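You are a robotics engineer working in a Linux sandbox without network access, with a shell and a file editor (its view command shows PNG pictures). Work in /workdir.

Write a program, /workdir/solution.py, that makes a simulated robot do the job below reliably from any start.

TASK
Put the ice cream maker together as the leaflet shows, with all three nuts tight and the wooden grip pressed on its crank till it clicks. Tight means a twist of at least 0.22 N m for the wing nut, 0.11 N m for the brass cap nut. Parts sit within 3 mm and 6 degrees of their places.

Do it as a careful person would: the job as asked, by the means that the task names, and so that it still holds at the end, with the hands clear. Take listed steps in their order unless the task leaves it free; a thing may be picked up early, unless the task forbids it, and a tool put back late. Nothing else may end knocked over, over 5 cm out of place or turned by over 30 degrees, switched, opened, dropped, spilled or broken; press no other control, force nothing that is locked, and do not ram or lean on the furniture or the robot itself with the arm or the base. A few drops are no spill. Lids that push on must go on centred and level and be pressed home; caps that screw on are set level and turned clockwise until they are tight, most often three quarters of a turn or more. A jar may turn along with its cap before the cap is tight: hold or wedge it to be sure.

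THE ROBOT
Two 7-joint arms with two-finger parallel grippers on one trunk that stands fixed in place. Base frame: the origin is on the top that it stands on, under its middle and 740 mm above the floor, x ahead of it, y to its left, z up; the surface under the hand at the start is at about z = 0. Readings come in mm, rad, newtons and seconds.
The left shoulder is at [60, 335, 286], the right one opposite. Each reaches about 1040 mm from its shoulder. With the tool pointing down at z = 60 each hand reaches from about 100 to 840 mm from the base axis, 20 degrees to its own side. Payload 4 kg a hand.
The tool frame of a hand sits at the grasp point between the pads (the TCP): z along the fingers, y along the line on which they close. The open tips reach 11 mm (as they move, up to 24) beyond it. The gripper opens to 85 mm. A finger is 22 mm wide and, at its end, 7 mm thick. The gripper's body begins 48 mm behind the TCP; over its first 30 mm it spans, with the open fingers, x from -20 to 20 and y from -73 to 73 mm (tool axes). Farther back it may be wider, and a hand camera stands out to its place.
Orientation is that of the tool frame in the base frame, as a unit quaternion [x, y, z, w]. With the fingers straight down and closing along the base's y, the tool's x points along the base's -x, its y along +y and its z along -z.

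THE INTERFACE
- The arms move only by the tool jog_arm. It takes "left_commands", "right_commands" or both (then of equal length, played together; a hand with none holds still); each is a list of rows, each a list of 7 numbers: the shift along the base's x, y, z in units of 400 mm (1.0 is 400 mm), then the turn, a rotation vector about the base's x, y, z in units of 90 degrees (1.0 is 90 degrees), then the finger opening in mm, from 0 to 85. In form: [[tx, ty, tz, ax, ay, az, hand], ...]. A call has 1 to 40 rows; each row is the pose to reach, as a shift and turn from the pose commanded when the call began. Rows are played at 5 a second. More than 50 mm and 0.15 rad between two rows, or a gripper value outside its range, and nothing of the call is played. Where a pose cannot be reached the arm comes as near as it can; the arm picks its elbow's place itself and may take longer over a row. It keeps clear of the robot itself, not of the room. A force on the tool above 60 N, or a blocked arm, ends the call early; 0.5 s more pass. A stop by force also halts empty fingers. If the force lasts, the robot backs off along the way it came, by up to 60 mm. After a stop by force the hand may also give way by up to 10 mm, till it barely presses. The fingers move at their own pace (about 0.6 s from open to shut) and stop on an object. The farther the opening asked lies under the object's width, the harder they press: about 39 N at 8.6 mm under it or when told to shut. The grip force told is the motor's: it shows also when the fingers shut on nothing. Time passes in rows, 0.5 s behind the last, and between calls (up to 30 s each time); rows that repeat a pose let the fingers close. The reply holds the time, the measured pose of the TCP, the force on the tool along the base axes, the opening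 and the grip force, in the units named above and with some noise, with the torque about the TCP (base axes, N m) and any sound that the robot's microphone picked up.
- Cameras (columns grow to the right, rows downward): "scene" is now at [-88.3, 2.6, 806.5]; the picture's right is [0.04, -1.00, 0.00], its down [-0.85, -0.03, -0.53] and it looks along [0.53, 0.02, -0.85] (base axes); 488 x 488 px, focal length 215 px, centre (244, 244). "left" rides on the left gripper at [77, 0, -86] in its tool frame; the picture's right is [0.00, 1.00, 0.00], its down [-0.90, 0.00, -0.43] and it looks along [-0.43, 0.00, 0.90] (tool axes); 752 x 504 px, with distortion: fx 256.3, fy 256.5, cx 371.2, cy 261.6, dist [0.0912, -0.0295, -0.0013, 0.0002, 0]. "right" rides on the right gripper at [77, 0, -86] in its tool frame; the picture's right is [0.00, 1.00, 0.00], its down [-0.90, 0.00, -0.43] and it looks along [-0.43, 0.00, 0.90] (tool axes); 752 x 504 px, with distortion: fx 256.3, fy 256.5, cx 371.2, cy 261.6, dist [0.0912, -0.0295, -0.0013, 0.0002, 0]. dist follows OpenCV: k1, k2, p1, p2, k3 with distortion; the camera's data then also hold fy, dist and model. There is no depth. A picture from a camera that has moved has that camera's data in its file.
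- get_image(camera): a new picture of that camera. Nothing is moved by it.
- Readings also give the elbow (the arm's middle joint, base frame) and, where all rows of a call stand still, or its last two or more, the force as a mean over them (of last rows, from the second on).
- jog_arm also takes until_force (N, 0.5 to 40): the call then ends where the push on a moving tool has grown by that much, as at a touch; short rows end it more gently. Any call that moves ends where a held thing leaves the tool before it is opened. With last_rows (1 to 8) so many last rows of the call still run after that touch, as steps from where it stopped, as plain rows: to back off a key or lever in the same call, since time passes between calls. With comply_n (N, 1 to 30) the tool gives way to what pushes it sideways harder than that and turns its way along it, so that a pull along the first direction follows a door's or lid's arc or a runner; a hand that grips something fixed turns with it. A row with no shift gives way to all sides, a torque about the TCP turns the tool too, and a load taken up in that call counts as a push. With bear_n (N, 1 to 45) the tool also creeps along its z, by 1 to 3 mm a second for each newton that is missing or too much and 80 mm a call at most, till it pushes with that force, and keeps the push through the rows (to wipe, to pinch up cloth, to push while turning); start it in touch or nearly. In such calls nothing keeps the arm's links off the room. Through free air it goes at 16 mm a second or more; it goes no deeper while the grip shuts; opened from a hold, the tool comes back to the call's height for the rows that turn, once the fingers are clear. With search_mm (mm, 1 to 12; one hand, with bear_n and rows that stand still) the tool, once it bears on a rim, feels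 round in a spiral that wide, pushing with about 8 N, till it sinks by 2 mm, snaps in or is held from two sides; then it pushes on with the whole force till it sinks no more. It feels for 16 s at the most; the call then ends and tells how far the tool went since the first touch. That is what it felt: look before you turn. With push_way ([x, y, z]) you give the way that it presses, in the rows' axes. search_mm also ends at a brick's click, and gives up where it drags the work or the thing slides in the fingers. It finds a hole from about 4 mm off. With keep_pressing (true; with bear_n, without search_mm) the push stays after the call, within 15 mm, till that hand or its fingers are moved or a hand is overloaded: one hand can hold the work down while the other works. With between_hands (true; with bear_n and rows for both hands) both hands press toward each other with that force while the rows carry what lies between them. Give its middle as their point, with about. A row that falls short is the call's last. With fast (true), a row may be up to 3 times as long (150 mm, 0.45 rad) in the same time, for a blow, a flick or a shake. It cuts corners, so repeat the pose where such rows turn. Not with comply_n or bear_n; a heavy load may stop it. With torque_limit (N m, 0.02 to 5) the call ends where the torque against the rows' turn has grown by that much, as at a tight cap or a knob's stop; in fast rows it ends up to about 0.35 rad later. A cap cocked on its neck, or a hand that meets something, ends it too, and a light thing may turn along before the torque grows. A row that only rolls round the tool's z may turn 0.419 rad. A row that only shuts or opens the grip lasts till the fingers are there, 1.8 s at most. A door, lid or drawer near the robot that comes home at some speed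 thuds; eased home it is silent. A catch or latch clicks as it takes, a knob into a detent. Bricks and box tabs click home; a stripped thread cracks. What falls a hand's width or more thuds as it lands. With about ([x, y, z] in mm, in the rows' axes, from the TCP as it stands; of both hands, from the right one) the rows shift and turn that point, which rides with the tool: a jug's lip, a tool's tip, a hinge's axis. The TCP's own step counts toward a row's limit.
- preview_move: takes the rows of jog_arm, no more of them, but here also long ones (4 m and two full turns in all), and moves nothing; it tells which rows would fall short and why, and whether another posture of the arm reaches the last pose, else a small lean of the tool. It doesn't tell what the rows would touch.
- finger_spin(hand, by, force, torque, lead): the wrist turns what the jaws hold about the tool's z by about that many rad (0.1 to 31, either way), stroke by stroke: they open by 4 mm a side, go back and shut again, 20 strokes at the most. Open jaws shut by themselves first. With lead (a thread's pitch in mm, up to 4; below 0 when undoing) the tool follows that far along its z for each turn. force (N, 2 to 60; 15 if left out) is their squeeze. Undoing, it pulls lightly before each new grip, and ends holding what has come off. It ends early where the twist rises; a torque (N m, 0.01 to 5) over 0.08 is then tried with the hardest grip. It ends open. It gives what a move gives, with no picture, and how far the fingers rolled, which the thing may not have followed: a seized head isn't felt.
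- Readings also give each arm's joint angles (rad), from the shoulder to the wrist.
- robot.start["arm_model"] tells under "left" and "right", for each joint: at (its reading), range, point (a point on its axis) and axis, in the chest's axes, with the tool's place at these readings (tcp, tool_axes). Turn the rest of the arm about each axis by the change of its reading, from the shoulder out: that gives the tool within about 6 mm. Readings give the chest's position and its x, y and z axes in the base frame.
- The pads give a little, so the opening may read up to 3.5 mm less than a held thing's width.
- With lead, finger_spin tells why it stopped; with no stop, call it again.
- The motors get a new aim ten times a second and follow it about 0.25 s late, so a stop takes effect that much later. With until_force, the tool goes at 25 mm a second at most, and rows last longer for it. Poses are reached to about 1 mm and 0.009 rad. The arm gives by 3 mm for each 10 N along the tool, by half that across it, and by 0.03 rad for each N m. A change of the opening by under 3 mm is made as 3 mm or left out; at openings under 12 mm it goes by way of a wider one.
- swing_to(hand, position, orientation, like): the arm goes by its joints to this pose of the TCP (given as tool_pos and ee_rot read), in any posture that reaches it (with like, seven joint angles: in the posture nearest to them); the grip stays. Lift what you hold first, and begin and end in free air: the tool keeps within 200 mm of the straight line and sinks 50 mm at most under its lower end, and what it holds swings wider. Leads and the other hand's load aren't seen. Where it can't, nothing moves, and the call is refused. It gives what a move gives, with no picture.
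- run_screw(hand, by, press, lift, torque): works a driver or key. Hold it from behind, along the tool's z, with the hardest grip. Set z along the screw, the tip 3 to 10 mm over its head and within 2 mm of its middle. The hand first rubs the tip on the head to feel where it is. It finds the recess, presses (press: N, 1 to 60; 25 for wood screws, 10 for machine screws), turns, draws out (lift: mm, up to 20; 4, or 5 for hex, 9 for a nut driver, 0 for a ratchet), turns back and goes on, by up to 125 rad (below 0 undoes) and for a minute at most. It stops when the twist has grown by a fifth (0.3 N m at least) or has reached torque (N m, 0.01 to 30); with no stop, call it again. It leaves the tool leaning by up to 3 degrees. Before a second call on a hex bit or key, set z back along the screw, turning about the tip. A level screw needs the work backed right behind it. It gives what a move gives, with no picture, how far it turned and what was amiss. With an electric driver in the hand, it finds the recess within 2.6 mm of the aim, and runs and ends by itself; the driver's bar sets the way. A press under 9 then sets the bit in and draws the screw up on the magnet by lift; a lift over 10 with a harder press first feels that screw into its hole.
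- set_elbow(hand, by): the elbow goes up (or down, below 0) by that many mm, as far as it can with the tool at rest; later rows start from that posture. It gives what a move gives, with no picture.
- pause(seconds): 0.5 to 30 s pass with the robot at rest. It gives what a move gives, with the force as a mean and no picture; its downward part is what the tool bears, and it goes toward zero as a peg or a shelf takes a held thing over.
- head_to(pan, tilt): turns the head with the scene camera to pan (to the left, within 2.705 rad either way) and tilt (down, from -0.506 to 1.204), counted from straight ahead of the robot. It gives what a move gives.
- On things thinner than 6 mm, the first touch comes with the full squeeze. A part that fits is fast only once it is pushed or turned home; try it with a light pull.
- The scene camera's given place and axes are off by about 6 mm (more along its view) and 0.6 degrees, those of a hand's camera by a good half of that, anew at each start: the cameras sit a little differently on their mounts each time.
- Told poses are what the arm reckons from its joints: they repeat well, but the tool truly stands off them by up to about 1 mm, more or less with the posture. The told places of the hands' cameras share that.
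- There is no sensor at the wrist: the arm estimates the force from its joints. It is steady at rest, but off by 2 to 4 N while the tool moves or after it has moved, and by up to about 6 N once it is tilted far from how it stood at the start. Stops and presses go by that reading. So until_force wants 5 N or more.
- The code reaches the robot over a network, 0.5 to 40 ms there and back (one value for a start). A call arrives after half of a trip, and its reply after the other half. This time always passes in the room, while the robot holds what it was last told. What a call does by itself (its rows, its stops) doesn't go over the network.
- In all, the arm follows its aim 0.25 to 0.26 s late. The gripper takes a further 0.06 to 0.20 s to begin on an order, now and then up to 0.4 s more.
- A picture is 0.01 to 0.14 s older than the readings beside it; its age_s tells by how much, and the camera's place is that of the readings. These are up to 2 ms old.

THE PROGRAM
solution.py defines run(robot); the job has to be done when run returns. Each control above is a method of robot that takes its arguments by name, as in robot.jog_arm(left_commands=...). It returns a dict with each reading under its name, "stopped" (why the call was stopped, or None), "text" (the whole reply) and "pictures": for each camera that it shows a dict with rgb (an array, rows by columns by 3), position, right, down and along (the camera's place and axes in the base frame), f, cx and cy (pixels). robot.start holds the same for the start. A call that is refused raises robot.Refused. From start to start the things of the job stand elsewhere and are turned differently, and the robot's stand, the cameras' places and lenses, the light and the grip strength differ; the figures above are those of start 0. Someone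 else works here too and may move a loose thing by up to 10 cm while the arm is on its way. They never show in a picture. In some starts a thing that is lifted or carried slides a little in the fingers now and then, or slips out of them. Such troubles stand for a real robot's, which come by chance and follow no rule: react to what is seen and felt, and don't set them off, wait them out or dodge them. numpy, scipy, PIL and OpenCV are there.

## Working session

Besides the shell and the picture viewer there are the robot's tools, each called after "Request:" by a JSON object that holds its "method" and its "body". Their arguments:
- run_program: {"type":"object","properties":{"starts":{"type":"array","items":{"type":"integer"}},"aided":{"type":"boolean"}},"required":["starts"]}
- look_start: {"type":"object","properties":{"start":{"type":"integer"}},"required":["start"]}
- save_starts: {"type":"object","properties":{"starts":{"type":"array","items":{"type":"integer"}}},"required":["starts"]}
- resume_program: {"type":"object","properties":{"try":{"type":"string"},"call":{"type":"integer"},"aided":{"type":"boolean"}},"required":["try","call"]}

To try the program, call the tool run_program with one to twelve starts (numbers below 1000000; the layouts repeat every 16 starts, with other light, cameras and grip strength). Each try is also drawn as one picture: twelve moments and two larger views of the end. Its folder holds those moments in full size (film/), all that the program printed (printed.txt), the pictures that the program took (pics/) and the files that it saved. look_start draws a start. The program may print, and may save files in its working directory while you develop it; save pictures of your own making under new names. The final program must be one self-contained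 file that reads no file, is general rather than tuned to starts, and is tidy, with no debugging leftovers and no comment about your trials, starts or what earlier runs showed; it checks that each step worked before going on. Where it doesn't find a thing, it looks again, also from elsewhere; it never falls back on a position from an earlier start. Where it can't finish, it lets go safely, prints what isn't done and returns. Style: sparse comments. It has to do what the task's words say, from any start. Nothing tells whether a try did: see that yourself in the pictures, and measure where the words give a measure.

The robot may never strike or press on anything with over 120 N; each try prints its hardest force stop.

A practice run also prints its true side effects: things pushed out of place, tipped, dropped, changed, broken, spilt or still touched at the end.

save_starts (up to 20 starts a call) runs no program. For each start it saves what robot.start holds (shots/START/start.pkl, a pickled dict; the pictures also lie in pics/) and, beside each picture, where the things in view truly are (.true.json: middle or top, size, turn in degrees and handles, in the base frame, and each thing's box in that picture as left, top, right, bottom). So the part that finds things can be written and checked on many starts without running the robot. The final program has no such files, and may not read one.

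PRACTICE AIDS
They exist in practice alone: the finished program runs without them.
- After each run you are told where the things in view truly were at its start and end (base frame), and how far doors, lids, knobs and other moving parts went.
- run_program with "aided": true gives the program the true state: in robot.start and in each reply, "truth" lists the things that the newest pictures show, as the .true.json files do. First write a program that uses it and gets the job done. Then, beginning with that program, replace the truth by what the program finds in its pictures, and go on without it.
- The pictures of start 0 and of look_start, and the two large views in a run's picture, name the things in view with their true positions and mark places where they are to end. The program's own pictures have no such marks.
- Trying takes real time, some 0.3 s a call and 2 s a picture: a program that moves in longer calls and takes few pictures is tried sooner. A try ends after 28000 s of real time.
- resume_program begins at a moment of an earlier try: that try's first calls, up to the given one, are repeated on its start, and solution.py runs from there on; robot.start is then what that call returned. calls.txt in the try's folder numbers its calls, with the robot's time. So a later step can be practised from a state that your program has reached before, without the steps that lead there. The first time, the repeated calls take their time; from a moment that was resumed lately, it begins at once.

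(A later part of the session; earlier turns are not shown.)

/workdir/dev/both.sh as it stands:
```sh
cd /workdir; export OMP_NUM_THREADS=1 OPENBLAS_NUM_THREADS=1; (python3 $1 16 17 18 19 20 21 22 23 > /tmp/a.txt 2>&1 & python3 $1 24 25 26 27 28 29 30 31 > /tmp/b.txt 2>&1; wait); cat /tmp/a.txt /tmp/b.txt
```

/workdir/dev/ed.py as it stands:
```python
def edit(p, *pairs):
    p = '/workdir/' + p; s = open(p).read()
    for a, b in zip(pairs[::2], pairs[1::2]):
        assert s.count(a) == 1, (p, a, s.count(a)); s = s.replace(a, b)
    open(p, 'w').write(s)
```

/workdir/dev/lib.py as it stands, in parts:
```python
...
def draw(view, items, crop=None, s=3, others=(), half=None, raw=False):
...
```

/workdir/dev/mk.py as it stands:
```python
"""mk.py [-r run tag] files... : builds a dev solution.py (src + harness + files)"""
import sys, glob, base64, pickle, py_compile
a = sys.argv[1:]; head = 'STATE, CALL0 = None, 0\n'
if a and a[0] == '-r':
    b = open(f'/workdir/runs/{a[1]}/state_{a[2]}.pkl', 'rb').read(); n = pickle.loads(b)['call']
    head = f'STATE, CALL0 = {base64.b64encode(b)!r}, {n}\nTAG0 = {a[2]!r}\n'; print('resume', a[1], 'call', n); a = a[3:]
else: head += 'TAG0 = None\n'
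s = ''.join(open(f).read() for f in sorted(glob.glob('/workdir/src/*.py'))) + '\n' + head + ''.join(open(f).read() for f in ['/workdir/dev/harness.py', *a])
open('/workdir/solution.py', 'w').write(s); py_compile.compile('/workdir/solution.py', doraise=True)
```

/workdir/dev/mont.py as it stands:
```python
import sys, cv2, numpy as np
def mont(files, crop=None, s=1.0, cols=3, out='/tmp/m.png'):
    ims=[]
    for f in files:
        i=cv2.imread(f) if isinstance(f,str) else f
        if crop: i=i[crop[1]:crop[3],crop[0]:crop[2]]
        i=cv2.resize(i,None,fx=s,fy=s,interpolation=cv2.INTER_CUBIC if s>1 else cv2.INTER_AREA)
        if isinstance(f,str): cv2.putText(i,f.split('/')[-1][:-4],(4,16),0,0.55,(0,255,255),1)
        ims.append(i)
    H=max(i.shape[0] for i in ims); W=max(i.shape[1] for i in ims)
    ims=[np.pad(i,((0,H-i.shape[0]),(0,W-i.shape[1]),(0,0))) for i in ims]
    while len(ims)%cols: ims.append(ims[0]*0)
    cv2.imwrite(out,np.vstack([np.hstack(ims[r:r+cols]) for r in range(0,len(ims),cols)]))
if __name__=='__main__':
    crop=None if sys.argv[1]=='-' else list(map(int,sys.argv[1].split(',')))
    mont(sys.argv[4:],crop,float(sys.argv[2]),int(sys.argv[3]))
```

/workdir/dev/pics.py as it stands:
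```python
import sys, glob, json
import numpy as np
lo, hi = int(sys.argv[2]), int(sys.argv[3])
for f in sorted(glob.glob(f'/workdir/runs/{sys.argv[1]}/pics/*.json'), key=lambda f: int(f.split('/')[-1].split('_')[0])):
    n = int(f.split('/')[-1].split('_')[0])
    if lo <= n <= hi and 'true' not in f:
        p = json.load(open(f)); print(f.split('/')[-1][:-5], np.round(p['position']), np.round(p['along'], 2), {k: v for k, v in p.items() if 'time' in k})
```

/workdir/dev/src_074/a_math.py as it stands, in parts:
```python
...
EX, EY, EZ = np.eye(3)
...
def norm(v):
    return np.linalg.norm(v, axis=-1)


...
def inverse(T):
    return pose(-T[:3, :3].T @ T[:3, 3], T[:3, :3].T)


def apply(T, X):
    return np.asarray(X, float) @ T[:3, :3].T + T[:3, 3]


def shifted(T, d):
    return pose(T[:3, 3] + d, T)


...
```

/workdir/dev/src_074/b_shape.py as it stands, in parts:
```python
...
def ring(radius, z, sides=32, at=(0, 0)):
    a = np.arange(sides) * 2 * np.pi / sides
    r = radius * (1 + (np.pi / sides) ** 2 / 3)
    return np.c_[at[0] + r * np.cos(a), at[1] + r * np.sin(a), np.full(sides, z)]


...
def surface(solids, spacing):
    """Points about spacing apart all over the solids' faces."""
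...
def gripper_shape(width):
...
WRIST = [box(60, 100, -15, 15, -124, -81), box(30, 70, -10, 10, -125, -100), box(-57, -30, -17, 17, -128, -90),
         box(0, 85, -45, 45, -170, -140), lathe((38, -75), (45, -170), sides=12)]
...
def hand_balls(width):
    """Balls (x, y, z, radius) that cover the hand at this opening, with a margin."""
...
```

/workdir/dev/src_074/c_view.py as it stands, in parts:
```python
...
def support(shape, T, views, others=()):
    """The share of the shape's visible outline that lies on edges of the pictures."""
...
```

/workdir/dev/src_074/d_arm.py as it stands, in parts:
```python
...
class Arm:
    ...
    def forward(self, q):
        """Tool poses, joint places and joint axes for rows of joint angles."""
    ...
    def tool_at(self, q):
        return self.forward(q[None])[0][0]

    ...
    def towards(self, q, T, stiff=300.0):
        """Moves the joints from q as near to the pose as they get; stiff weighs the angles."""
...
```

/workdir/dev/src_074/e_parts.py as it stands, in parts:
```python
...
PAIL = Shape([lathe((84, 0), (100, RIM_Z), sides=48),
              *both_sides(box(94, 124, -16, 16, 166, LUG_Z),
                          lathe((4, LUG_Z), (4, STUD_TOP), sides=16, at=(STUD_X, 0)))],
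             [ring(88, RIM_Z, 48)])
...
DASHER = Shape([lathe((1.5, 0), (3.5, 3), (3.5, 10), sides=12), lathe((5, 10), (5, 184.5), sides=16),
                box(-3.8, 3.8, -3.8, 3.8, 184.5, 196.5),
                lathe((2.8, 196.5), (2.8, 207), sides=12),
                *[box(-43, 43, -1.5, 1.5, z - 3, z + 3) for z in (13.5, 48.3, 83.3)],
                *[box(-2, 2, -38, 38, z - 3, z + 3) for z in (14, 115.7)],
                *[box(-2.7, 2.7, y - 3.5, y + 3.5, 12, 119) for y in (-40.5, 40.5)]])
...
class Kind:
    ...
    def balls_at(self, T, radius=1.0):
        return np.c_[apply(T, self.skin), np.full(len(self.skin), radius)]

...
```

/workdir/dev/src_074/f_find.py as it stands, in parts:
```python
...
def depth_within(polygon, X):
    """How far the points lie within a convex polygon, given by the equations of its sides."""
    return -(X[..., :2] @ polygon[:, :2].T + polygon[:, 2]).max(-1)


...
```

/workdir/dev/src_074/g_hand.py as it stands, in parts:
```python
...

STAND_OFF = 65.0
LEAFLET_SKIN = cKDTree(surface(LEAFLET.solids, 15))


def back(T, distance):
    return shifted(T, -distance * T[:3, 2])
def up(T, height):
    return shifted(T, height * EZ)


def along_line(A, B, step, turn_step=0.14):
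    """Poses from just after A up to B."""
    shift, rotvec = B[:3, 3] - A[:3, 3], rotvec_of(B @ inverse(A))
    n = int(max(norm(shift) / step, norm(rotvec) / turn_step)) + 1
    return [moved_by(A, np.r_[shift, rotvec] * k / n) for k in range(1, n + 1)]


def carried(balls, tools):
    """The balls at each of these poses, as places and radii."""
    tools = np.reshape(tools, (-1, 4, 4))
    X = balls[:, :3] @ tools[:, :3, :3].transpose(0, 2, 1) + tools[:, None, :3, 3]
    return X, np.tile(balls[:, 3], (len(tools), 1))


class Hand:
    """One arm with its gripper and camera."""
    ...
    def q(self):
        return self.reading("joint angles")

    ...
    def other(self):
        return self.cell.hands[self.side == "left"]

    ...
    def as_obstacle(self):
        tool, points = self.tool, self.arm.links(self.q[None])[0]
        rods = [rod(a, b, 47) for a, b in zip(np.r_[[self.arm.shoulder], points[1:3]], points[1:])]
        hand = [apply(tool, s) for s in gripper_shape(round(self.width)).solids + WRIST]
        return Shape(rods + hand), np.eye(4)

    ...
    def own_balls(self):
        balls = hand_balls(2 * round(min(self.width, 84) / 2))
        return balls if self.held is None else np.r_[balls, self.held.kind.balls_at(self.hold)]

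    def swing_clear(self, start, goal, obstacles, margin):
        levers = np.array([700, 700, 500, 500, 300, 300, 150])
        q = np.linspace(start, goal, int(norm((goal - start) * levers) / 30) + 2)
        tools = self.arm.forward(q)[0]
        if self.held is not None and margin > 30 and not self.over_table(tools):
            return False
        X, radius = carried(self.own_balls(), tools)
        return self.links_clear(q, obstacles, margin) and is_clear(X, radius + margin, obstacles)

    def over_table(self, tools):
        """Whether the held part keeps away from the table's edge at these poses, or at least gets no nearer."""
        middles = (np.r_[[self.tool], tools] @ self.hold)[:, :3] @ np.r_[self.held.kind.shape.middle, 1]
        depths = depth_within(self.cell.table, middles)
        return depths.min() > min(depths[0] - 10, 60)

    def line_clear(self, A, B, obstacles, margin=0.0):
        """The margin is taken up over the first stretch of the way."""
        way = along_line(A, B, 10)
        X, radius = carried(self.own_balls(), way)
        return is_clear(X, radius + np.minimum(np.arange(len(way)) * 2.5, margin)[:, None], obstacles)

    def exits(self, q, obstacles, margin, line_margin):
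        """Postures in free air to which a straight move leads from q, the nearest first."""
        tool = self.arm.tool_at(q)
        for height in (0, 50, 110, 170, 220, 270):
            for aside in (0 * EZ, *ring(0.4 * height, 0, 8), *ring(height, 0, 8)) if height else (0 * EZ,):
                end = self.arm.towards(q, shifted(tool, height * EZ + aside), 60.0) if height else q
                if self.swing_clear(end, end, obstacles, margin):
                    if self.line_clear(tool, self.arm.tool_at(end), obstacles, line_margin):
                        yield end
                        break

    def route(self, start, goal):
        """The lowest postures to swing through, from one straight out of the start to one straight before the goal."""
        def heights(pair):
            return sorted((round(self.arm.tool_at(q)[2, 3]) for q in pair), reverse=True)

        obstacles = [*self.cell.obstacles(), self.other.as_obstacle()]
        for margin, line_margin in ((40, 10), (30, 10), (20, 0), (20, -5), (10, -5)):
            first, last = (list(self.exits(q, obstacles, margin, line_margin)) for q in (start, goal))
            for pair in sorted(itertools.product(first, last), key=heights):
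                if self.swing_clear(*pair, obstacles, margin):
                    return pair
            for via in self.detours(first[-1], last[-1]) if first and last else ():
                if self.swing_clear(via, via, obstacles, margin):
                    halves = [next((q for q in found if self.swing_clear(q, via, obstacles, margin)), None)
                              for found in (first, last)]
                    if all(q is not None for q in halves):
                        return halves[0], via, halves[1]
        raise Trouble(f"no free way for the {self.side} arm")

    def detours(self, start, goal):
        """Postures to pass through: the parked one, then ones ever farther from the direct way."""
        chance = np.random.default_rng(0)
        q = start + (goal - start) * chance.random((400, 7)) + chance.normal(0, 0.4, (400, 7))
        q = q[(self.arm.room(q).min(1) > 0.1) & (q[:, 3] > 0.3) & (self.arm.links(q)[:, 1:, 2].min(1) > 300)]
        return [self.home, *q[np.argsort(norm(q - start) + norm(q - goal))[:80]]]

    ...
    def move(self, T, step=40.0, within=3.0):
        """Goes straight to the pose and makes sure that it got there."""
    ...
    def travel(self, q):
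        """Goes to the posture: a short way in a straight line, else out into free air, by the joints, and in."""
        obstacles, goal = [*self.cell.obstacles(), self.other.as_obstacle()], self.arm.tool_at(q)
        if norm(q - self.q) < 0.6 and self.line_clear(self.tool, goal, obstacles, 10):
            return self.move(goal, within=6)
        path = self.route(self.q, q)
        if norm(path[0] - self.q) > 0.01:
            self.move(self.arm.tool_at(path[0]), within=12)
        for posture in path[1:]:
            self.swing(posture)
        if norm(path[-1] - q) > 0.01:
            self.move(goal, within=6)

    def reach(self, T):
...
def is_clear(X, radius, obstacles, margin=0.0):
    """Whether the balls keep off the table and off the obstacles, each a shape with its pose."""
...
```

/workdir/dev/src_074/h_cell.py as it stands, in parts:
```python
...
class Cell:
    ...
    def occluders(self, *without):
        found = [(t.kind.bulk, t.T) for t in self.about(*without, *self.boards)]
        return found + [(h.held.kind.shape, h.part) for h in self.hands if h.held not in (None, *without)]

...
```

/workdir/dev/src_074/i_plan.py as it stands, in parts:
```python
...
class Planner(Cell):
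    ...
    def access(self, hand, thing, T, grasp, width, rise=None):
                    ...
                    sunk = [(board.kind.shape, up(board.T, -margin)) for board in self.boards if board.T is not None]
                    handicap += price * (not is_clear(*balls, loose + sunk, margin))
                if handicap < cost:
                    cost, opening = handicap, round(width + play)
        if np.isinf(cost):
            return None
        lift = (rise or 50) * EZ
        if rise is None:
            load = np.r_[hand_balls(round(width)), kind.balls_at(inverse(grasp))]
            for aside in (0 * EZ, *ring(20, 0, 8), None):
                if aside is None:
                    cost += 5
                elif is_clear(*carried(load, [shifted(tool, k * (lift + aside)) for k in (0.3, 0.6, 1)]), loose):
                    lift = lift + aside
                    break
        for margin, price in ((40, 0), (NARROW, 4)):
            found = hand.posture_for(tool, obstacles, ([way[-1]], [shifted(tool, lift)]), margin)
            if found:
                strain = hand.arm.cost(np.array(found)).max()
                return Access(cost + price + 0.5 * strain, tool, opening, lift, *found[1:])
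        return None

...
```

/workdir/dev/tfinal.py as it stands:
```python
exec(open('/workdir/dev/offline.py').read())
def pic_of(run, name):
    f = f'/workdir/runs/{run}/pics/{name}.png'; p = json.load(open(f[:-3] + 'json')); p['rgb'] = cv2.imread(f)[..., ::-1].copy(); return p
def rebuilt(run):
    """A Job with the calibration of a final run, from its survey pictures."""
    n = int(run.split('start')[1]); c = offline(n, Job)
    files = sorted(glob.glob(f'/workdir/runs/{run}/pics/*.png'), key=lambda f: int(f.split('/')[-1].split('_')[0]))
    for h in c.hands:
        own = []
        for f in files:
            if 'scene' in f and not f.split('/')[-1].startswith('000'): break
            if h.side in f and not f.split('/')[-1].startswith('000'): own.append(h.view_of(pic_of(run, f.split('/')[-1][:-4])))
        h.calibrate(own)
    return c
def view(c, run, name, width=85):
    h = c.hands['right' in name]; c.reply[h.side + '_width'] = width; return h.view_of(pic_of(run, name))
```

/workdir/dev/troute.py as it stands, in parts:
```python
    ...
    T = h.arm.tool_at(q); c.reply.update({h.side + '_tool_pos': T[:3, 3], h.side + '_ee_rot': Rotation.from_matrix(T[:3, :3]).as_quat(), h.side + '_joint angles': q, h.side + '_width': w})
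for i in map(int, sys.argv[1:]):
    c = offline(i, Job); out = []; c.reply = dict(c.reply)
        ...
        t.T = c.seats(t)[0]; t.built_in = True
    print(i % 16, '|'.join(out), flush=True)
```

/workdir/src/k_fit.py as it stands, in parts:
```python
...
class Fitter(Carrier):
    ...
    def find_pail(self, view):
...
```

```bash
cd /workdir && python3 - <<'E'
exec(open('dev/ed.py').read())
edit('src/g_hand.py',
'''    def swing_clear(self, start, goal, obstacles, margin):
''','''    def swing_clear(self, start, goal, obstacles, margin, inset=-np.inf):
''',
'''        if self.held is not None and margin > 30 and not self.over_table(tools):
            return False
''','''        if self.inset(tools) < inset:
            return False
''',
'''    def over_table(self, tools):
        """Whether the held part keeps away from the table's edge at these poses, or at least gets no nearer."""
        middles = (np.r_[[self.tool], tools] @ self.hold)[:, :3] @ np.r_[self.held.kind.shape.middle, 1]
        depths = depth_within(self.cell.table, middles)
        return depths.min() > min(depths[0] - 10, 60)
''','''    def inset(self, tools):
        """How far a held part keeps within the table's edge at these poses."""
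        if self.held is None:
            return np.inf
        return depth_within(self.cell.table, (tools @ self.hold)[:, :3] @ np.r_[self.held.kind.shape.middle, 1]).min()
''',
'''    def exits(self, q, obstacles, margin, line_margin):
''','''    def exits(self, q, clear, obstacles, line_margin):
''',
'''                if self.swing_clear(end, end, obstacles, margin):
                    if self.line_clear(tool, self.arm.tool_at(end), obstacles, line_margin):
                        yield end
                        break
''','''                if clear(end, end) and self.line_clear(tool, self.arm.tool_at(end), obstacles, line_margin):
                    yield end
                    break
''',
'''        for margin, line_margin in ((40, 10), (30, 10), (20, 0), (20, -5), (10, -5)):
            first, last = (list(self.exits(q, obstacles, margin, line_margin)) for q in (start, goal))
            for pair in sorted(itertools.product(first, last), key=heights):
                if self.swing_clear(*pair, obstacles, margin):
                    return pair
            for via in self.detours(first[-1], last[-1]) if first and last else ():
                if self.swing_clear(via, via, obstacles, margin):
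                    halves = [next((q for q in found if self.swing_clear(q, via, obstacles, margin)), None)
                              for found in (first, last)]
''','''        ends = self.inset(self.arm.forward(np.array([start, goal]))[0])
        for margin, line_margin, inset in ROUTE_MARGINS[2 * (self.held is None):]:
            clear = functools.partial(self.swing_clear, obstacles=obstacles, margin=margin, inset=min(inset, ends - 10))
            first, last = (list(self.exits(q, clear, obstacles, line_margin)) for q in (start, goal))
            for pair in sorted(itertools.product(first, last), key=heights):
                if clear(*pair):
                    return pair
            for via in self.detours(first[-1], last[-1]) if first and last else ():
                if clear(via, via):
                    halves = [next((q for q in found if clear(q, via)), None) for found in (first, last)]
''',
'''STAND_OFF = 65.0
''','''STAND_OFF = 65.0
# Room for swings, for the straight moves at their ends, and between a held part and the table's edge; best first.
ROUTE_MARGINS = ((40, 10, 150), (40, 10, 105), (40, 10, 60), (30, 10, 60), (30, 10, -np.inf), (20, 0, -np.inf),
                 (20, -5, -np.inf), (10, -5, -np.inf))
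''')
E
time sh dev/both.sh dev/troute.py > /tmp/route_new.txt; python3 - <<'E'
for a,b in zip(open('/tmp/route_old.txt'),open('/tmp/route_new.txt')):
    for x,y in zip(a.strip().split('|'),b.strip().split('|')):
        if x!=y: print(a.split()[0],x,'->',y)
E
```

```text
1 da msm +170 d76 L1005 -> da mssm +142 d158 L793
2 da msm +50 d76 L971 -> da mssm +170 d114 L1000
3 wi sm +50 d127 L747 -> wi msm +50 d131 L777
5 da msm +50 d67 L1006 -> da mssm +220 d113 L1021
11 da msm +50 d87 L709 -> da mssm +116 d139 L783
real	0m21.243s
user	0m40.921s
sys	0m0.812s
```

```bash
cd /workdir && cat > /tmp/t5.py <<'E'
src=open('/workdir/dev/troute.py').read()
pre,post=src.split('for i in map',1)
exec(pre)
_r=Hand.route
def route(h,a,b):
    if h.held is not None and h.held.kind is dasher_kind:
        obstacles=[*h.cell.obstacles(),h.other.as_obstacle()]
        mid=lambda q: apply(h.arm.tool_at(q)@h.hold,DASHER.middle).round()
        print('start',h.side,h.arm.tool_at(a)[:3,3].round(),mid(a),a.round(2),'\ngoal',h.arm.tool_at(b)[:3,3].round(),mid(b),b.round(2))
        for margin in (40,30,20):
          for inset in (105,60):
            clear=functools.partial(h.swing_clear,obstacles=obstacles,margin=margin,inset=inset)
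            f,l=(list(h.exits(q,clear,obstacles,10)) for q in (a,b))
            print(margin,inset,[mid(q) for q in f],len(l),sum(clear(x,y) for x in f for y in l))
    return _r(h,a,b)
Hand.route=route
exec('for i in map'+post.replace("print(i % 16, '|'.join(out), flush=True)","print(out[1])"))
E
python3 /tmp/t5.py 28 19 29 | sed 's/array//g'
```

```text
start left [447.  47.  85.] [381.  70.  83.] [ 0.66  1.15  0.57  1.   -0.69  1.84 -2.81] 
goal [367. -58. 393.] [364. -68. 323.] [ 0.35  0.31  0.03  1.72 -1.11  1.34 -1.17]
40 105 [] 6 0
40 60 [([381., 186., 193.])] 6 3
30 105 [] 6 0
30 60 [([418., 107., 133.]), ([381., 186., 193.])] 6 4
20 105 [] 6 0
20 60 [([418., 107., 133.]), ([381., 186., 193.])] 6 4
da msm +170 d66 L738 4s
start right [210. 131. 101.] [280. 122.  91.] [ 1.31  0.69 -0.42  1.93 -1.93 -0.91  0.31] 
goal [ 286. -137.  393.] [ 276. -134.  323.] [-0.2   0.63 -0.8   1.39 -0.36  1.98 -0.94]
40 105 [([280., 122.,  91.]), ([280., 122., 141.]), ([280., 122., 201.]), ([280., 122., 261.]), ([280., 122., 311.]), ([280., 122., 361.])] 6 0
40 60 [([280., 122.,  91.]), ([280., 122., 141.]), ([280., 122., 201.]), ([280., 122., 261.]), ([280., 122., 311.]), ([280., 122., 361.])] 6 0
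30 105 [([280., 122.,  91.]), ([280., 122., 141.]), ([280., 122., 201.]), ([280., 122., 261.]), ([280., 122., 311.]), ([280., 122., 361.])] 6 0
30 60 [([280., 122.,  91.]), ([280., 122., 141.]), ([280., 122., 201.]), ([280., 122., 261.]), ([280., 122., 311.]), ([280., 122., 361.])] 6 0
20 105 [([280., 122.,  91.]), ([280., 122., 141.]), ([280., 122., 201.]), ([280., 122., 261.]), ([280., 122., 311.]), ([280., 122., 361.])] 6 0
20 60 [([280., 122.,  91.]), ([280., 122., 141.]), ([280., 122., 201.]), ([280., 122., 261.]), ([280., 122., 311.]), ([280., 122., 361.])] 6 0
da ms +0 d-53 L879
start left [256. 486.  86.] [241. 417.  83.] [-1.19  0.73 -0.38  1.96 -0.01  1.07  2.59] 
goal [371. -99. 393.] [382. -99. 323.] [ 1.43  0.36 -0.05  1.65  1.13  1.29  1.23]
40 105 [([241., 301., 193.]), ([241., 238., 253.]), ([241., 325., 303.]), ([241., 304., 353.])] 6 0
40 60 [([220., 417., 133.]), ([208., 384., 193.]), ([241., 346., 253.]), ([241., 325., 303.]), ([241., 304., 353.])] 6 0
30 105 [([241., 301., 193.]), ([191., 367., 253.]), ([241., 325., 303.]), ([241., 304., 353.])] 6 0
30 60 [([220., 417., 133.]), ([195., 417., 193.]), ([191., 367., 253.]), ([241., 325., 303.]), ([241., 304., 353.])] 6 0
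20 105 [([241., 301., 193.]), ([191., 367., 253.]), ([176., 352., 303.]), ([241., 304., 353.])] 6 0
20 60 [([220., 417., 133.]), ([195., 417., 193.]), ([191., 367., 253.]), ([176., 352., 303.]), ([241., 304., 353.])] 6 0
da mssm +50 d42 L930
```

```bash
cd /workdir && python3 - <<'E'
exec(open('dev/ed.py').read())
edit('src/g_hand.py',
'''((40, 10, 150), (40, 10, 105), (40, 10, 60), (30, 10, 60), (30, 10, -np.inf), (20, 0, -np.inf),
                 (20, -5, -np.inf), (10, -5, -np.inf))''',
'''((40, 10, 150), (40, 10, 105), (30, 10, 85), (30, 10, 50), (30, 10, 0), (30, 10, -np.inf),
                 (20, 0, -np.inf), (20, -5, -np.inf), (10, -5, -np.inf))''',
'''ROUTE_MARGINS[2 * (self.held is None):]''','''ROUTE_MARGINS''')
E
time sh dev/both.sh dev/troute.py > /tmp/route_new.txt; python3 - <<'E'
for a,b in zip(open('/tmp/route_old.txt'),open('/tmp/route_new.txt')):
    for x,y in zip(a.strip().split('|'),b.strip().split('|')):
        if x!=y: print(a.split()[0],x,'->',y)
E
```

```text
1 da msm +170 d76 L1005 -> da mssm +142 d158 L793
2 da msm +50 d76 L971 -> da mssm +170 d114 L1000
3 wi sm +50 d127 L747 -> wi msm +50 d131 L777
5 da msm +50 d67 L1006 -> da mssm +220 d113 L1021
11 da msm +50 d87 L709 -> da mssm +116 d139 L783
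12 da msm +170 d66 L738 -> da msm +110 d66 L630
real	0m19.599s
user	0m38.159s
sys	0m0.572s
```

```bash
cd /workdir && python3 - <<'E'
exec(open('dev/ed.py').read())
edit('src/g_hand.py',
'''            for via in self.detours(first[-1], last[-1]) if first and last else ():''',
'''            for via in self.detours(first, last) if first and last else ():''',
'''    def detours(self, start, goal):
        """Postures to pass through: the parked one, then ones ever farther from the direct way."""
        chance = np.random.default_rng(0)
''','''    def detours(self, first, last):
        """Postures to pass through: over the lowest exit, the parked one, then ever farther from the direct way."""
        over = [self.arm.towards(first[0], up(self.arm.tool_at(first[0]), height), 60.0) for height in (150, 240)]
        start, goal, chance = first[-1], last[-1], np.random.default_rng(0)
''',
'''        return [self.home, *q[''','''        return [*over, self.home, *q[''')
E
grep -n "def towards" -A12 src/d_arm.py; time sh dev/both.sh dev/troute.py > /tmp/route_new.txt; python3 - <<'E'
for a,b in zip(open('/tmp/route_old.txt'),open('/tmp/route_new.txt')):
    for x,y in zip(a.strip().split('|'),b.strip().split('|')):
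        if x!=y: print(a.split()[0],x,'->',y)
E
```

```text
93:    def towards(self, q, T, stiff=300.0):
94-        """Moves the joints from q as near to the pose as they get; stiff weighs the angles."""
95-        far, angle = gap(T, self.tool_at(q))
96-        weight = np.repeat([1, stiff], 3)
97-        for k in [*range(int(far / 30 + angle / 0.2) + 1, 0, -1), 1, 1, 1]:
98-            tools, joints, ways = self.forward(q[None])
99-            miss = np.r_[T[:3, 3] - tools[0, :3, 3], rotvec_of(T @ inverse(tools[0]))] * weight
100-            J = np.c_[np.cross(ways[0], tools[0, :3, 3] - joints[0]), ways[0]].T * weight[:, None]
101-            free = np.clip(self.room(q) / 0.3, 0.15, 1)
102-            step = free * (J.T @ np.linalg.solve(J * free @ J.T + 100 * np.eye(6), miss / k))
103-            q = np.clip(q + step / max(1, np.abs(step).max() / 0.3), self.low + 0.05, self.high - 0.05)
104-            q[3] = max(q[3], 0.25)
105-        return q
1 da msm +170 d76 L1005 -> da mssm +110 d150 L836
2 da msm +50 d76 L971 -> da mssm +170 d114 L1000
3 wi sm +50 d127 L747 -> wi msm +50 d131 L777
5 da msm +50 d67 L1006 -> da mssm +220 d113 L1021
11 da msm +50 d87 L709 -> da mssm +116 d139 L783
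12 da msm +170 d66 L738 -> da msm +110 d66 L630
real	0m21.690s
user	0m41.018s
sys	0m0.669s
```

```bash
cd /workdir && cat > /tmp/t6.py <<'E'
src=open('/workdir/dev/troute.py').read()
pre,post=src.split('for i in map',1)
exec(pre)
_r=Hand.route
def route(h,a,b):
    if h.held is not None and h.held.kind is dasher_kind:
        obstacles=[*h.cell.obstacles(),h.other.as_obstacle()]
        mid=lambda q: apply(h.arm.tool_at(q)@h.hold,DASHER.middle).round()
        ins=lambda x,y: round(h.inset(h.arm.forward(np.linspace(x,y,15))[0]))
        clear=functools.partial(h.swing_clear,obstacles=obstacles,margin=30,inset=0)
        f,l=(list(h.exits(q,clear,obstacles,10)) for q in (a,b))
        print([(mid(q),ins(q,q)) for q in f])
        for v in h.detours(f,l)[:2]:
            print(mid(v),clear(v,v),clear(f[0],v),ins(f[0],v),[(clear(v,q),ins(v,q)) for q in l])
    return _r(h,a,b)
Hand.route=route
exec('for i in map'+post.replace("print(i % 16, '|'.join(out), flush=True)","print(out[1])"))
E
python3 /tmp/t6.py 28 | sed 's/array//g'
```

```text
[(([418., 107., 133.]), 95), (([494., 141., 164.]), 18), (([565.,  78., 137.]), 12)]
[470.  84. 242.] False False 75 [(False, 75), (False, 75), (False, 75), (False, 75), (False, 75), (False, 75)]
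[530.  55. 325.] True False 53 [(False, 53), (True, 53), (True, 53), (True, 53), (True, 53), (True, 53)]
da msm +110 d66 L630
```

```bash
cd /workdir && python3 - <<'E'
exec(open('dev/ed.py').read())
edit('src/g_hand.py',
'''            for via in self.detours(first, last) if first and last else ():''',
'''            for via in self.detours(first[-1], last[-1]) if first and last else ():''',
'''    def detours(self, first, last):
        """Postures to pass through: over the lowest exit, the parked one, then ever farther from the direct way."""
        over = [self.arm.towards(first[0], up(self.arm.tool_at(first[0]), height), 60.0) for height in (150, 240)]
        start, goal, chance = first[-1], last[-1], np.random.default_rng(0)
''','''    def detours(self, start, goal):
        """Postures to pass through: the parked one, then ones ever farther from the direct way."""
        chance = np.random.default_rng(0)
''',
'''        return [*over, self.home, *q[''','''        return [self.home, *q[''',
'(30, 10, 50), (30, 10, 0)','(40, 10, 50), (30, 10, 0)')
E
cat runs/074_start2012/printed.txt | cut -c1-260 | head; python3 dev/pics.py 074_start2012 40 135 | cut -c1-70; sed -n 70,100p runs/074_start2012/calls.txt | tr '\n' ';'
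```

```text
Trouble in putting the dasher in: the left hand did not get there (stopped in row 5 (left hand): the held thing left the tool; the commanded pose is now the measured one)
Trouble in freeing the left hand: the dasher slipped out of the fingers
Trouble in putting the dasher in: the dasher is not to be found
Trouble in putting the dasher in: the dasher is not to be found
Trouble in putting the dasher in: the dasher is not to be found
Not done: putting the dasher in, pressing the lid on, putting the frame on, tightening wing nut 1, tightening wing nut 2, putting the crank on, tightening the cap nut, pressing the grip on, turning the crank to the label
040_right [ 434. -196.  409.] [-0.29  0.5  -0.82] {}
044_right [324. -11. 254.] [-0.72  0.41 -0.57] {}
049_right [146.  96. 332.] [ 0.23 -0.13 -0.96] {}
053_right [104. 143. 309.] [ 0.41 -0.08 -0.91] {}
060_right [103. 143. 293.] [ 0.42 -0.07 -0.9 ] {}
066_right [290. -62. 506.] [-0.03 -0.43 -0.9 ] {}
078_right [417.   5. 314.] [-0.03 -0.43 -0.9 ] {}
084_right [370.  95. 302.] [ 0.13 -0.23 -0.96] {}
091_right [483.   9. 278.] [-0.51  0.29 -0.81] {}
101_left [493.  86. 193.] [-0.3  -0.22 -0.93] {}
107_left [452.  85. 194.] [-0.3  -0.23 -0.93] {}
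112_left [452. 200. 320.] [-0.3  -0.23 -0.93] {}
117_left [378. -39. 440.] [-0.14 -0.23 -0.96] {}
121_left [234.  10. 409.] [ 0.5  -0.29 -0.82] {}
126_right [ 402. -261.  434.] [-0.01  0.26 -0.96] {}
129_right [ 633. -289.  425.] [-0.13  0.37 -0.92] {}
133_right [ 233. -434.  506.] [ 0.38 -0.21 -0.9 ] {}
70 189.0 s jog_arm;71 189.0 s get_image;72 191.0 s jog_arm;73 199.2 s swing_to;74 200.4 s jog_arm;75 201.1 s jog_arm;76 201.1 s get_image;77 204.0 s jog_arm;78 216.2 s swing_to;79 218.1 s jog_arm;80 227.3 s swing_to;81 236.3 s swing_to;82 237.6 s jog_arm;83 238.4 s jog_arm;84 238.4 s get_image;85 239.6 s jog_arm;86 242.3 s jog_arm;87 243.8 s jog_arm;88 245.6 s jog_arm;89 246.3 s jog_arm;90 246.3 s get_image;91 249.4 s jog_arm;92 251.0 s jog_arm;93 251.7 s jog_arm;94 251.7 s get_image;95 253.3 s jog_arm;96 255.9 s swing_to;97 257.6 s jog_arm;98 258.4 s jog_arm;99 258.4 s get_image;100 273.3 s swing_to;
```

```bash
cd /workdir && cat > /tmp/t4.py <<'E'
exec(open('/workdir/dev/tfinal.py').read())
run='074_start2012'
c=rebuilt(run); P=c.pail.T; print(fmt(P)); c.can.T=None; D=c.dasher.T; c.dasher.T=None
ims=[]
for n,w in (('040_right',85),('066_right',85),('078_right',85),('084_right',85),('091_right',85),('101_left',30),('107_left',10),('112_left',1),('117_left',85),('121_left',85)):
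    v=view(c,run,n,w); c.pail.T=P
    try: c.find_pail(v); print(n,fmt(c.pail.T),'%.2f'%support(PAIL,c.pail.T,[v],c.occluders(c.pail)))
    except Trouble as e: print(n,e)
    if n[:3] in('101','107','112','117'): cv2.imwrite('/tmp/x%s.png'%n,draw(v,[(PAIL,P)],s=1))
E
python3 /tmp/t4.py; python3 dev/mont.py - 0.8 2 /tmp/x101_left.png /tmp/x107_left.png /tmp/x112_left.png /tmp/x117_left.png
```

```text
[364.4 -68.1   0.3] yaw 42.3
040_right [363.4 -67.9   0.1] yaw 42.4 0.93
066_right [364.3 -67.    0.1] yaw 42.4 0.91
078_right [364.6 -67.6   0.1] yaw 42.4 0.85
084_right [364.4 -66.    0.4] yaw 42.3 0.95
091_right [364.3 -68.4   0.1] yaw 42.3 0.91
101_left [363.9 -67.3   0.3] yaw 42.3 0.94
107_left [363.7 -66.6   0.4] yaw 42.3 0.83
112_left [360.7 -58.9   0.2] yaw 48.5 0.92
117_left [361.  -59.    0.1] yaw 48.5 0.94
121_left [360.7 -59.6   0. ] yaw 48.5 0.92
```

View /tmp/m.png

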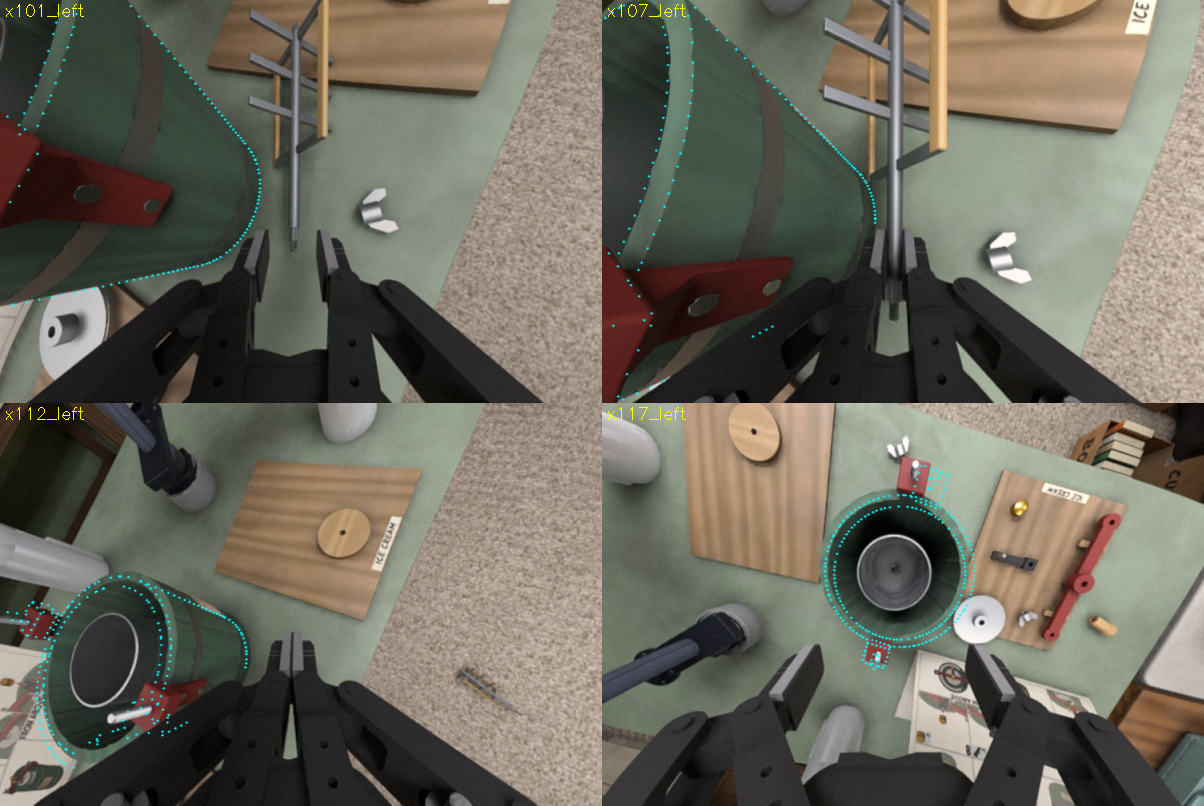

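```bash
cd /workdir && grep -n "bulk" src/e_parts.py | cut -c1-200; cat > /tmp/t4.py <<'E'
exec(open('/workdir/dev/tfinal.py').read())
run='074_start2012'
c=rebuilt(run); P=c.pail.T
A=view(c,run,'107_left',10).tool; B=view(c,run,'112_left',10).tool; A0=view(c,run,'101_left',10).tool
print(A.round(2),B.round(2))
skin=cKDTree(apply(P,surface(PAIL.solids,2)))
X=surface(gripper_shape(10).solids+WRIST,4)
for s in (0,.05,.1,.15,.2,.3,.4,.5,.7,1):
    T=shifted(A,s*(B-A)[:3,3]); d,k=skin.query(apply(T,X)); j=d.argmin(); print(s,d[j].round(1),X[j].round(),apply(inverse(P),skin.data[k[j]]).round())
E
python3 /tmp/t4.py; python3 - <<'E'
import cv2
im=cv2.imread('/workdir/runs/074_start2012/pics/107_left.png'); a=cv2.resize(im[250:504,0:420],None,fx=2,fy=2,interpolation=cv2.INTER_CUBIC)
im=cv2.imread('/workdir/runs/074_start2012/pics/112_left.png'); b=cv2.resize(im[290:417,80:290],None,fx=4,fy=4,interpolation=cv2.INTER_CUBIC)
import numpy as np
cv2.imwrite('/tmp/m.png',(255*(np.hstack([a,b])/255.)**0.6).astype(np.uint8))
E
```

```text
93:    floor: the usual height of what it lies on. bulk: its shape with its hollows.
98:    def __init__(self, name, shape, paint, rests=([EZ],), folds=0, floor=4.0, bulk=None, pinches=(),
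101:        self.bulk, self.pinches, self.paint, self.end_paints = bulk or shape, pinches, paint, end_paints or [paint] * 2
157:                    if not self.bulk.meets(apply(G, balls[:, :3]), balls[:, 3]):
171:    bulk=Shape(staves([(72, 0), (85, 0), (88, RIM_Z), (101, RIM_Z)], 16) + PAIL.solids[1:]
177:    folds=1, floor=0, bulk=Shape([LEAFLET.points]))
183:    bulk=Shape(staves([(47.8, 0), (50, 0), (47.8, 145), (50, 145)], 16)), pinches=all_round(135, 2.5, 12, radius=49))
[[ -0.68   0.32  -0.66 447.29]
 [  0.45   0.89  -0.03  46.51]
 [  0.57  -0.32  -0.75  84.32]
 [  0.     0.     0.     1.  ]] [[ -0.68   0.32  -0.66 447.07]
 [  0.45   0.89  -0.04 162.03]
 [  0.57  -0.32  -0.75 210.59]
 [  0.     0.     0.     1.  ]]
0 9.2 [ 30. -40. -62.] [123.   8. 166.]
0.05 8.7 [ 30. -40. -58.] [124.  16. 166.]
0.1 12.8 [ 30. -40. -58.] [124.  16. 171.]
0.15 17.6 [ 26. -40. -58.] [124.  16. 175.]
0.2 19.9 [ 14. -37. -40.] [124.  16. 166.]
0.3 26.1 [  3. -37. -33.] [124.  16. 166.]
0.4 32.2 [-12. -37. -22.] [124.  16. 166.]
0.5 40.1 [-14. -37. -18.] [124.  16. 166.]
0.7 63.3 [-14. -37. -18.] [124.  16. 180.]
1 107.9 [-14. -37. -18.] [124.  16. 180.]
```

View /tmp/m.png

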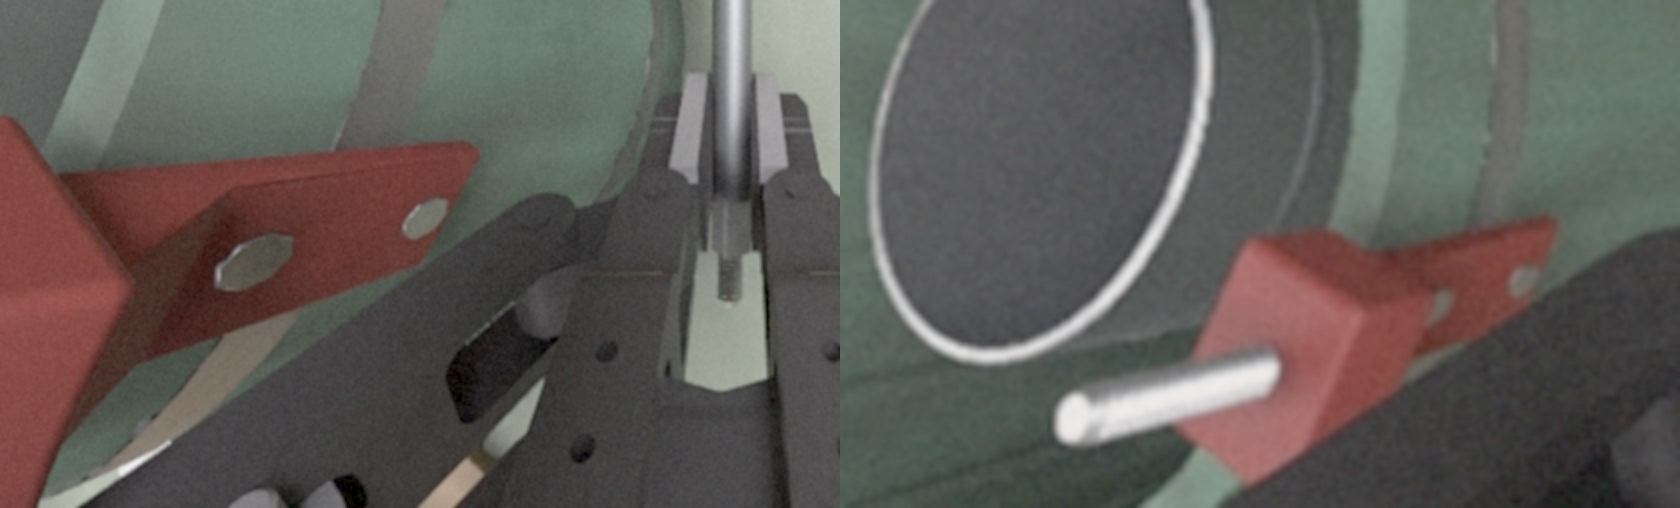

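```bash
cd /workdir && sed -n 168,173p src/e_parts.py && python3 - <<'E'
exec(open('dev/ed.py').read())
edit('src/i_plan.py',
'''            load = np.r_[hand_balls(round(width)), kind.balls_at(inverse(grasp))]
            for aside in (0 * EZ, *ring(20, 0, 8), None):
                if aside is None:
                    cost += 5
                elif is_clear(*carried(load, [shifted(tool, k * (lift + aside)) for k in (0.3, 0.6, 1)]), loose):
                    lift = lift + aside
                    break
''','''            balls = hand_balls(round(width))
            load = np.r_[balls, kind.balls_at(inverse(grasp))]
            for margin, aside in itertools.product((12, 0), (0 * EZ, *ring(20, 0, 8))):
                way_up = [shifted(tool, k * (lift + aside)) for k in (0.3, 0.6, 1)]
                if is_clear(*carried(balls, way_up[-1]), loose, margin) and is_clear(*carried(load, way_up), loose):
                    lift = lift + aside
                    break
            else:
                cost += 5
''')
edit('src/g_hand.py',
'''        if norm(q - self.q) < 0.6 and self.line_clear(self.tool, goal, obstacles, 10):
            return self.move(goal, within=6)
        path = self.route(self.q, q)
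        if norm(path[0] - self.q) > 0.01:
            self.move(self.arm.tool_at(path[0]), within=12)
''','''
        def straight_to(T, within):
            roomy = is_clear(*carried(self.own_balls(), along_line(T, self.tool, 20)), obstacles, 20)
            self.move(T, 40 if roomy else 12, within)

        if norm(q - self.q) < 0.6 and self.line_clear(self.tool, goal, obstacles, 10):
            return straight_to(goal, 6)
        path = self.route(self.q, q)
        if norm(path[0] - self.q) > 0.01:
            straight_to(self.arm.tool_at(path[0]), 12)
''','''        if norm(path[-1] - q) > 0.01:
            self.move(goal, within=6)
''','''        if norm(path[-1] - q) > 0.01:
            straight_to(goal, 6)
''')
E
rm -f /tmp/plan_[0-9]*_*.pkl; (time sh dev/both.sh dev/troute.py) > /tmp/route_new.txt 2>&1; python3 - <<'E'
for a,b in zip(open('/tmp/route_old.txt'),open('/tmp/route_new.txt')):
    for x,y in zip(a.strip().split('|'),b.strip().split('|')):
        if x!=y: print(a.split()[0],x,'->',y)
E
tail -n 4 /tmp/route_new.txt
```

```text
    "pail", PAIL,
    {"pail": np.r_[ring(94, RIM_Z, 12), ring(60, 130, 4)], "red": grid([-118, -104, 104, 118], [-9, 9], [176])},
    folds=2, floor=0,
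    bulk=Shape(staves([(72, 0), (85, 0), (88, RIM_Z), (101, RIM_Z)], 16) + PAIL.solids[1:]
               + both_sides(plate([(90, 85), (99, 85), (116, 166), (98, 166)], 16))))
leaflet_kind = Kind(
0 wi sm +50 d134 L495 -> wi sm +50 d110 L393
0 wi msm +50 d110 L568 -> wi msm +50 d192 L640
0 gr sm +50 d141 L419 -> gr msm +50 d208 L450
1 da msm +170 d76 L1005 -> da msm +170 d159 L851
1 wi msm +50 d209 L609 -> wi sm +50 d81 L431
1 wi msm +50 d230 L396 -> wi sm +50 d141 L732
1 ca msm +50 d91 L483 -> ca msm +50 d91 L480
2 da msm +50 d76 L971 -> da mssm +170 d114 L1000
2 wi msm +50 d220 L653 -> wi msm +50 d221 L678
2 wi msm +50 d233 L397 -> wi msm +50 d64 L513
2 gr sm +50 d185 L421 -> gr msm +50 d251 L643
3 wi sm +50 d127 L747 -> wi sm +50 d85 L529
3 ca msm +63 d83 L560 -> ca msm +50 d83 L511
3 gr msm +50 d182 L440 -> gr msm +50 d182 L441
4 wi msm +50 d229 L441 -> wi msm +50 d71 L385
4 wi sm +50 d293 L469 -> wi msm +50 d71 L684
5 da msm +50 d67 L1006 -> da mssm +220 d113 L1021
5 wi sm +50 d148 L472 -> wi msm +50 d64 L495
5 wi msm +50 d233 L393 -> wi sm +50 d180 L409
6 da msm +110 d218 L709 -> da msm +170 d148 L787
6 wi msm +50 d196 L591 -> wi sm +50 d85 L402
6 wi msm +50 d233 L374 -> wi msm +50 d179 L632
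7 wi msm +50 d231 L630 -> wi msm +50 d236 L673
7 wi msm +50 d244 L757 -> wi msm +50 d67 L463
7 gr msm +50 d244 L570 -> gr msm +50 d171 L450
8 wi msm +50 d235 L649 -> wi msm +50 d238 L672
8 wi msm +50 d255 L392 -> wi msm +50 d64 L512
9 da msm +110 d195 L805 -> da ms +0 d216 L575
9 wi msm +50 d235 L649 -> wi msm +50 d64 L462
9 wi msm +50 d222 L387 -> wi msm +50 d173 L624
10 wi msm +50 d85 L465 -> wi sm +50 d85 L513
10 gr sm +50 d175 L453 -> gr sm +50 d178 L436
11 da msm +50 d87 L709 -> da mssm +116 d139 L783
11 wi sm +50 d148 L507 -> wi msm +50 d64 L485
11 wi msm +50 d106 L522 -> wi msm +50 d106 L517
12 da msm +170 d66 L738 -> da msm +110 d127 L726
12 wi msm +50 d147 L508 -> wi msm +50 d147 L489
13 wi msm +50 d230 L671 -> wi msm +50 d67 L459
13 wi msm +50 d258 L381 -> wi msm +50 d67 L453
13 ca msm +50 d170 L444 -> ca msm +50 d155 L451
14 wi msm +50 d214 L585 -> wi msm +50 d74 L438
14 wi msm +50 d255 L392 -> wi msm +50 d106 L543
14 gr msm +50 d227 L496 -> gr msm +50 d85 L440
15 da ms +0 d249 L536 -> da msm +110 d198 L764
15 wi msm +50 d241 L702 -> wi msm +50 d301 L377
15 wi msm +50 d268 L396 -> wi msm +50 d67 L444

real	1m47.858s
user	3m23.454s
sys	0m3.168s
```

```bash
cd /workdir; (time sh dev/both.sh dev/tplan.py) > /tmp/plan_new3.txt 2>&1; python3 - <<'E'
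for a,b in zip(open('/tmp/plan_new2.txt'),open('/tmp/plan_new3.txt')):
    for x,y in zip(a.strip().split('|'),b.strip().split('|')):
        import re
        f=lambda s: re.sub(r'[\d.]+s\b','',s)
        if f(x)!=f(y): print(a.split()[0],x,'->',y)
E
tail -n 4 /tmp/plan_new3.txt; awk 'length>120' src/*.py
```

```text
15 da l33/30@136(19.6)>L33 l30/0@167(3.1) final lean 60 -> da r33/30@136(18.4)>L33 l33/15@167(4.1) final lean 60

real	1m27.555s
user	2m41.585s
sys	0m3.049s
```

```bash
cd /workdir && python3 dev/mk.py dev/job.py && python3 -c "compile(open('solution.py').read(),'s','exec')" && wc -l solution.py
```

```text
2821 solution.py
```

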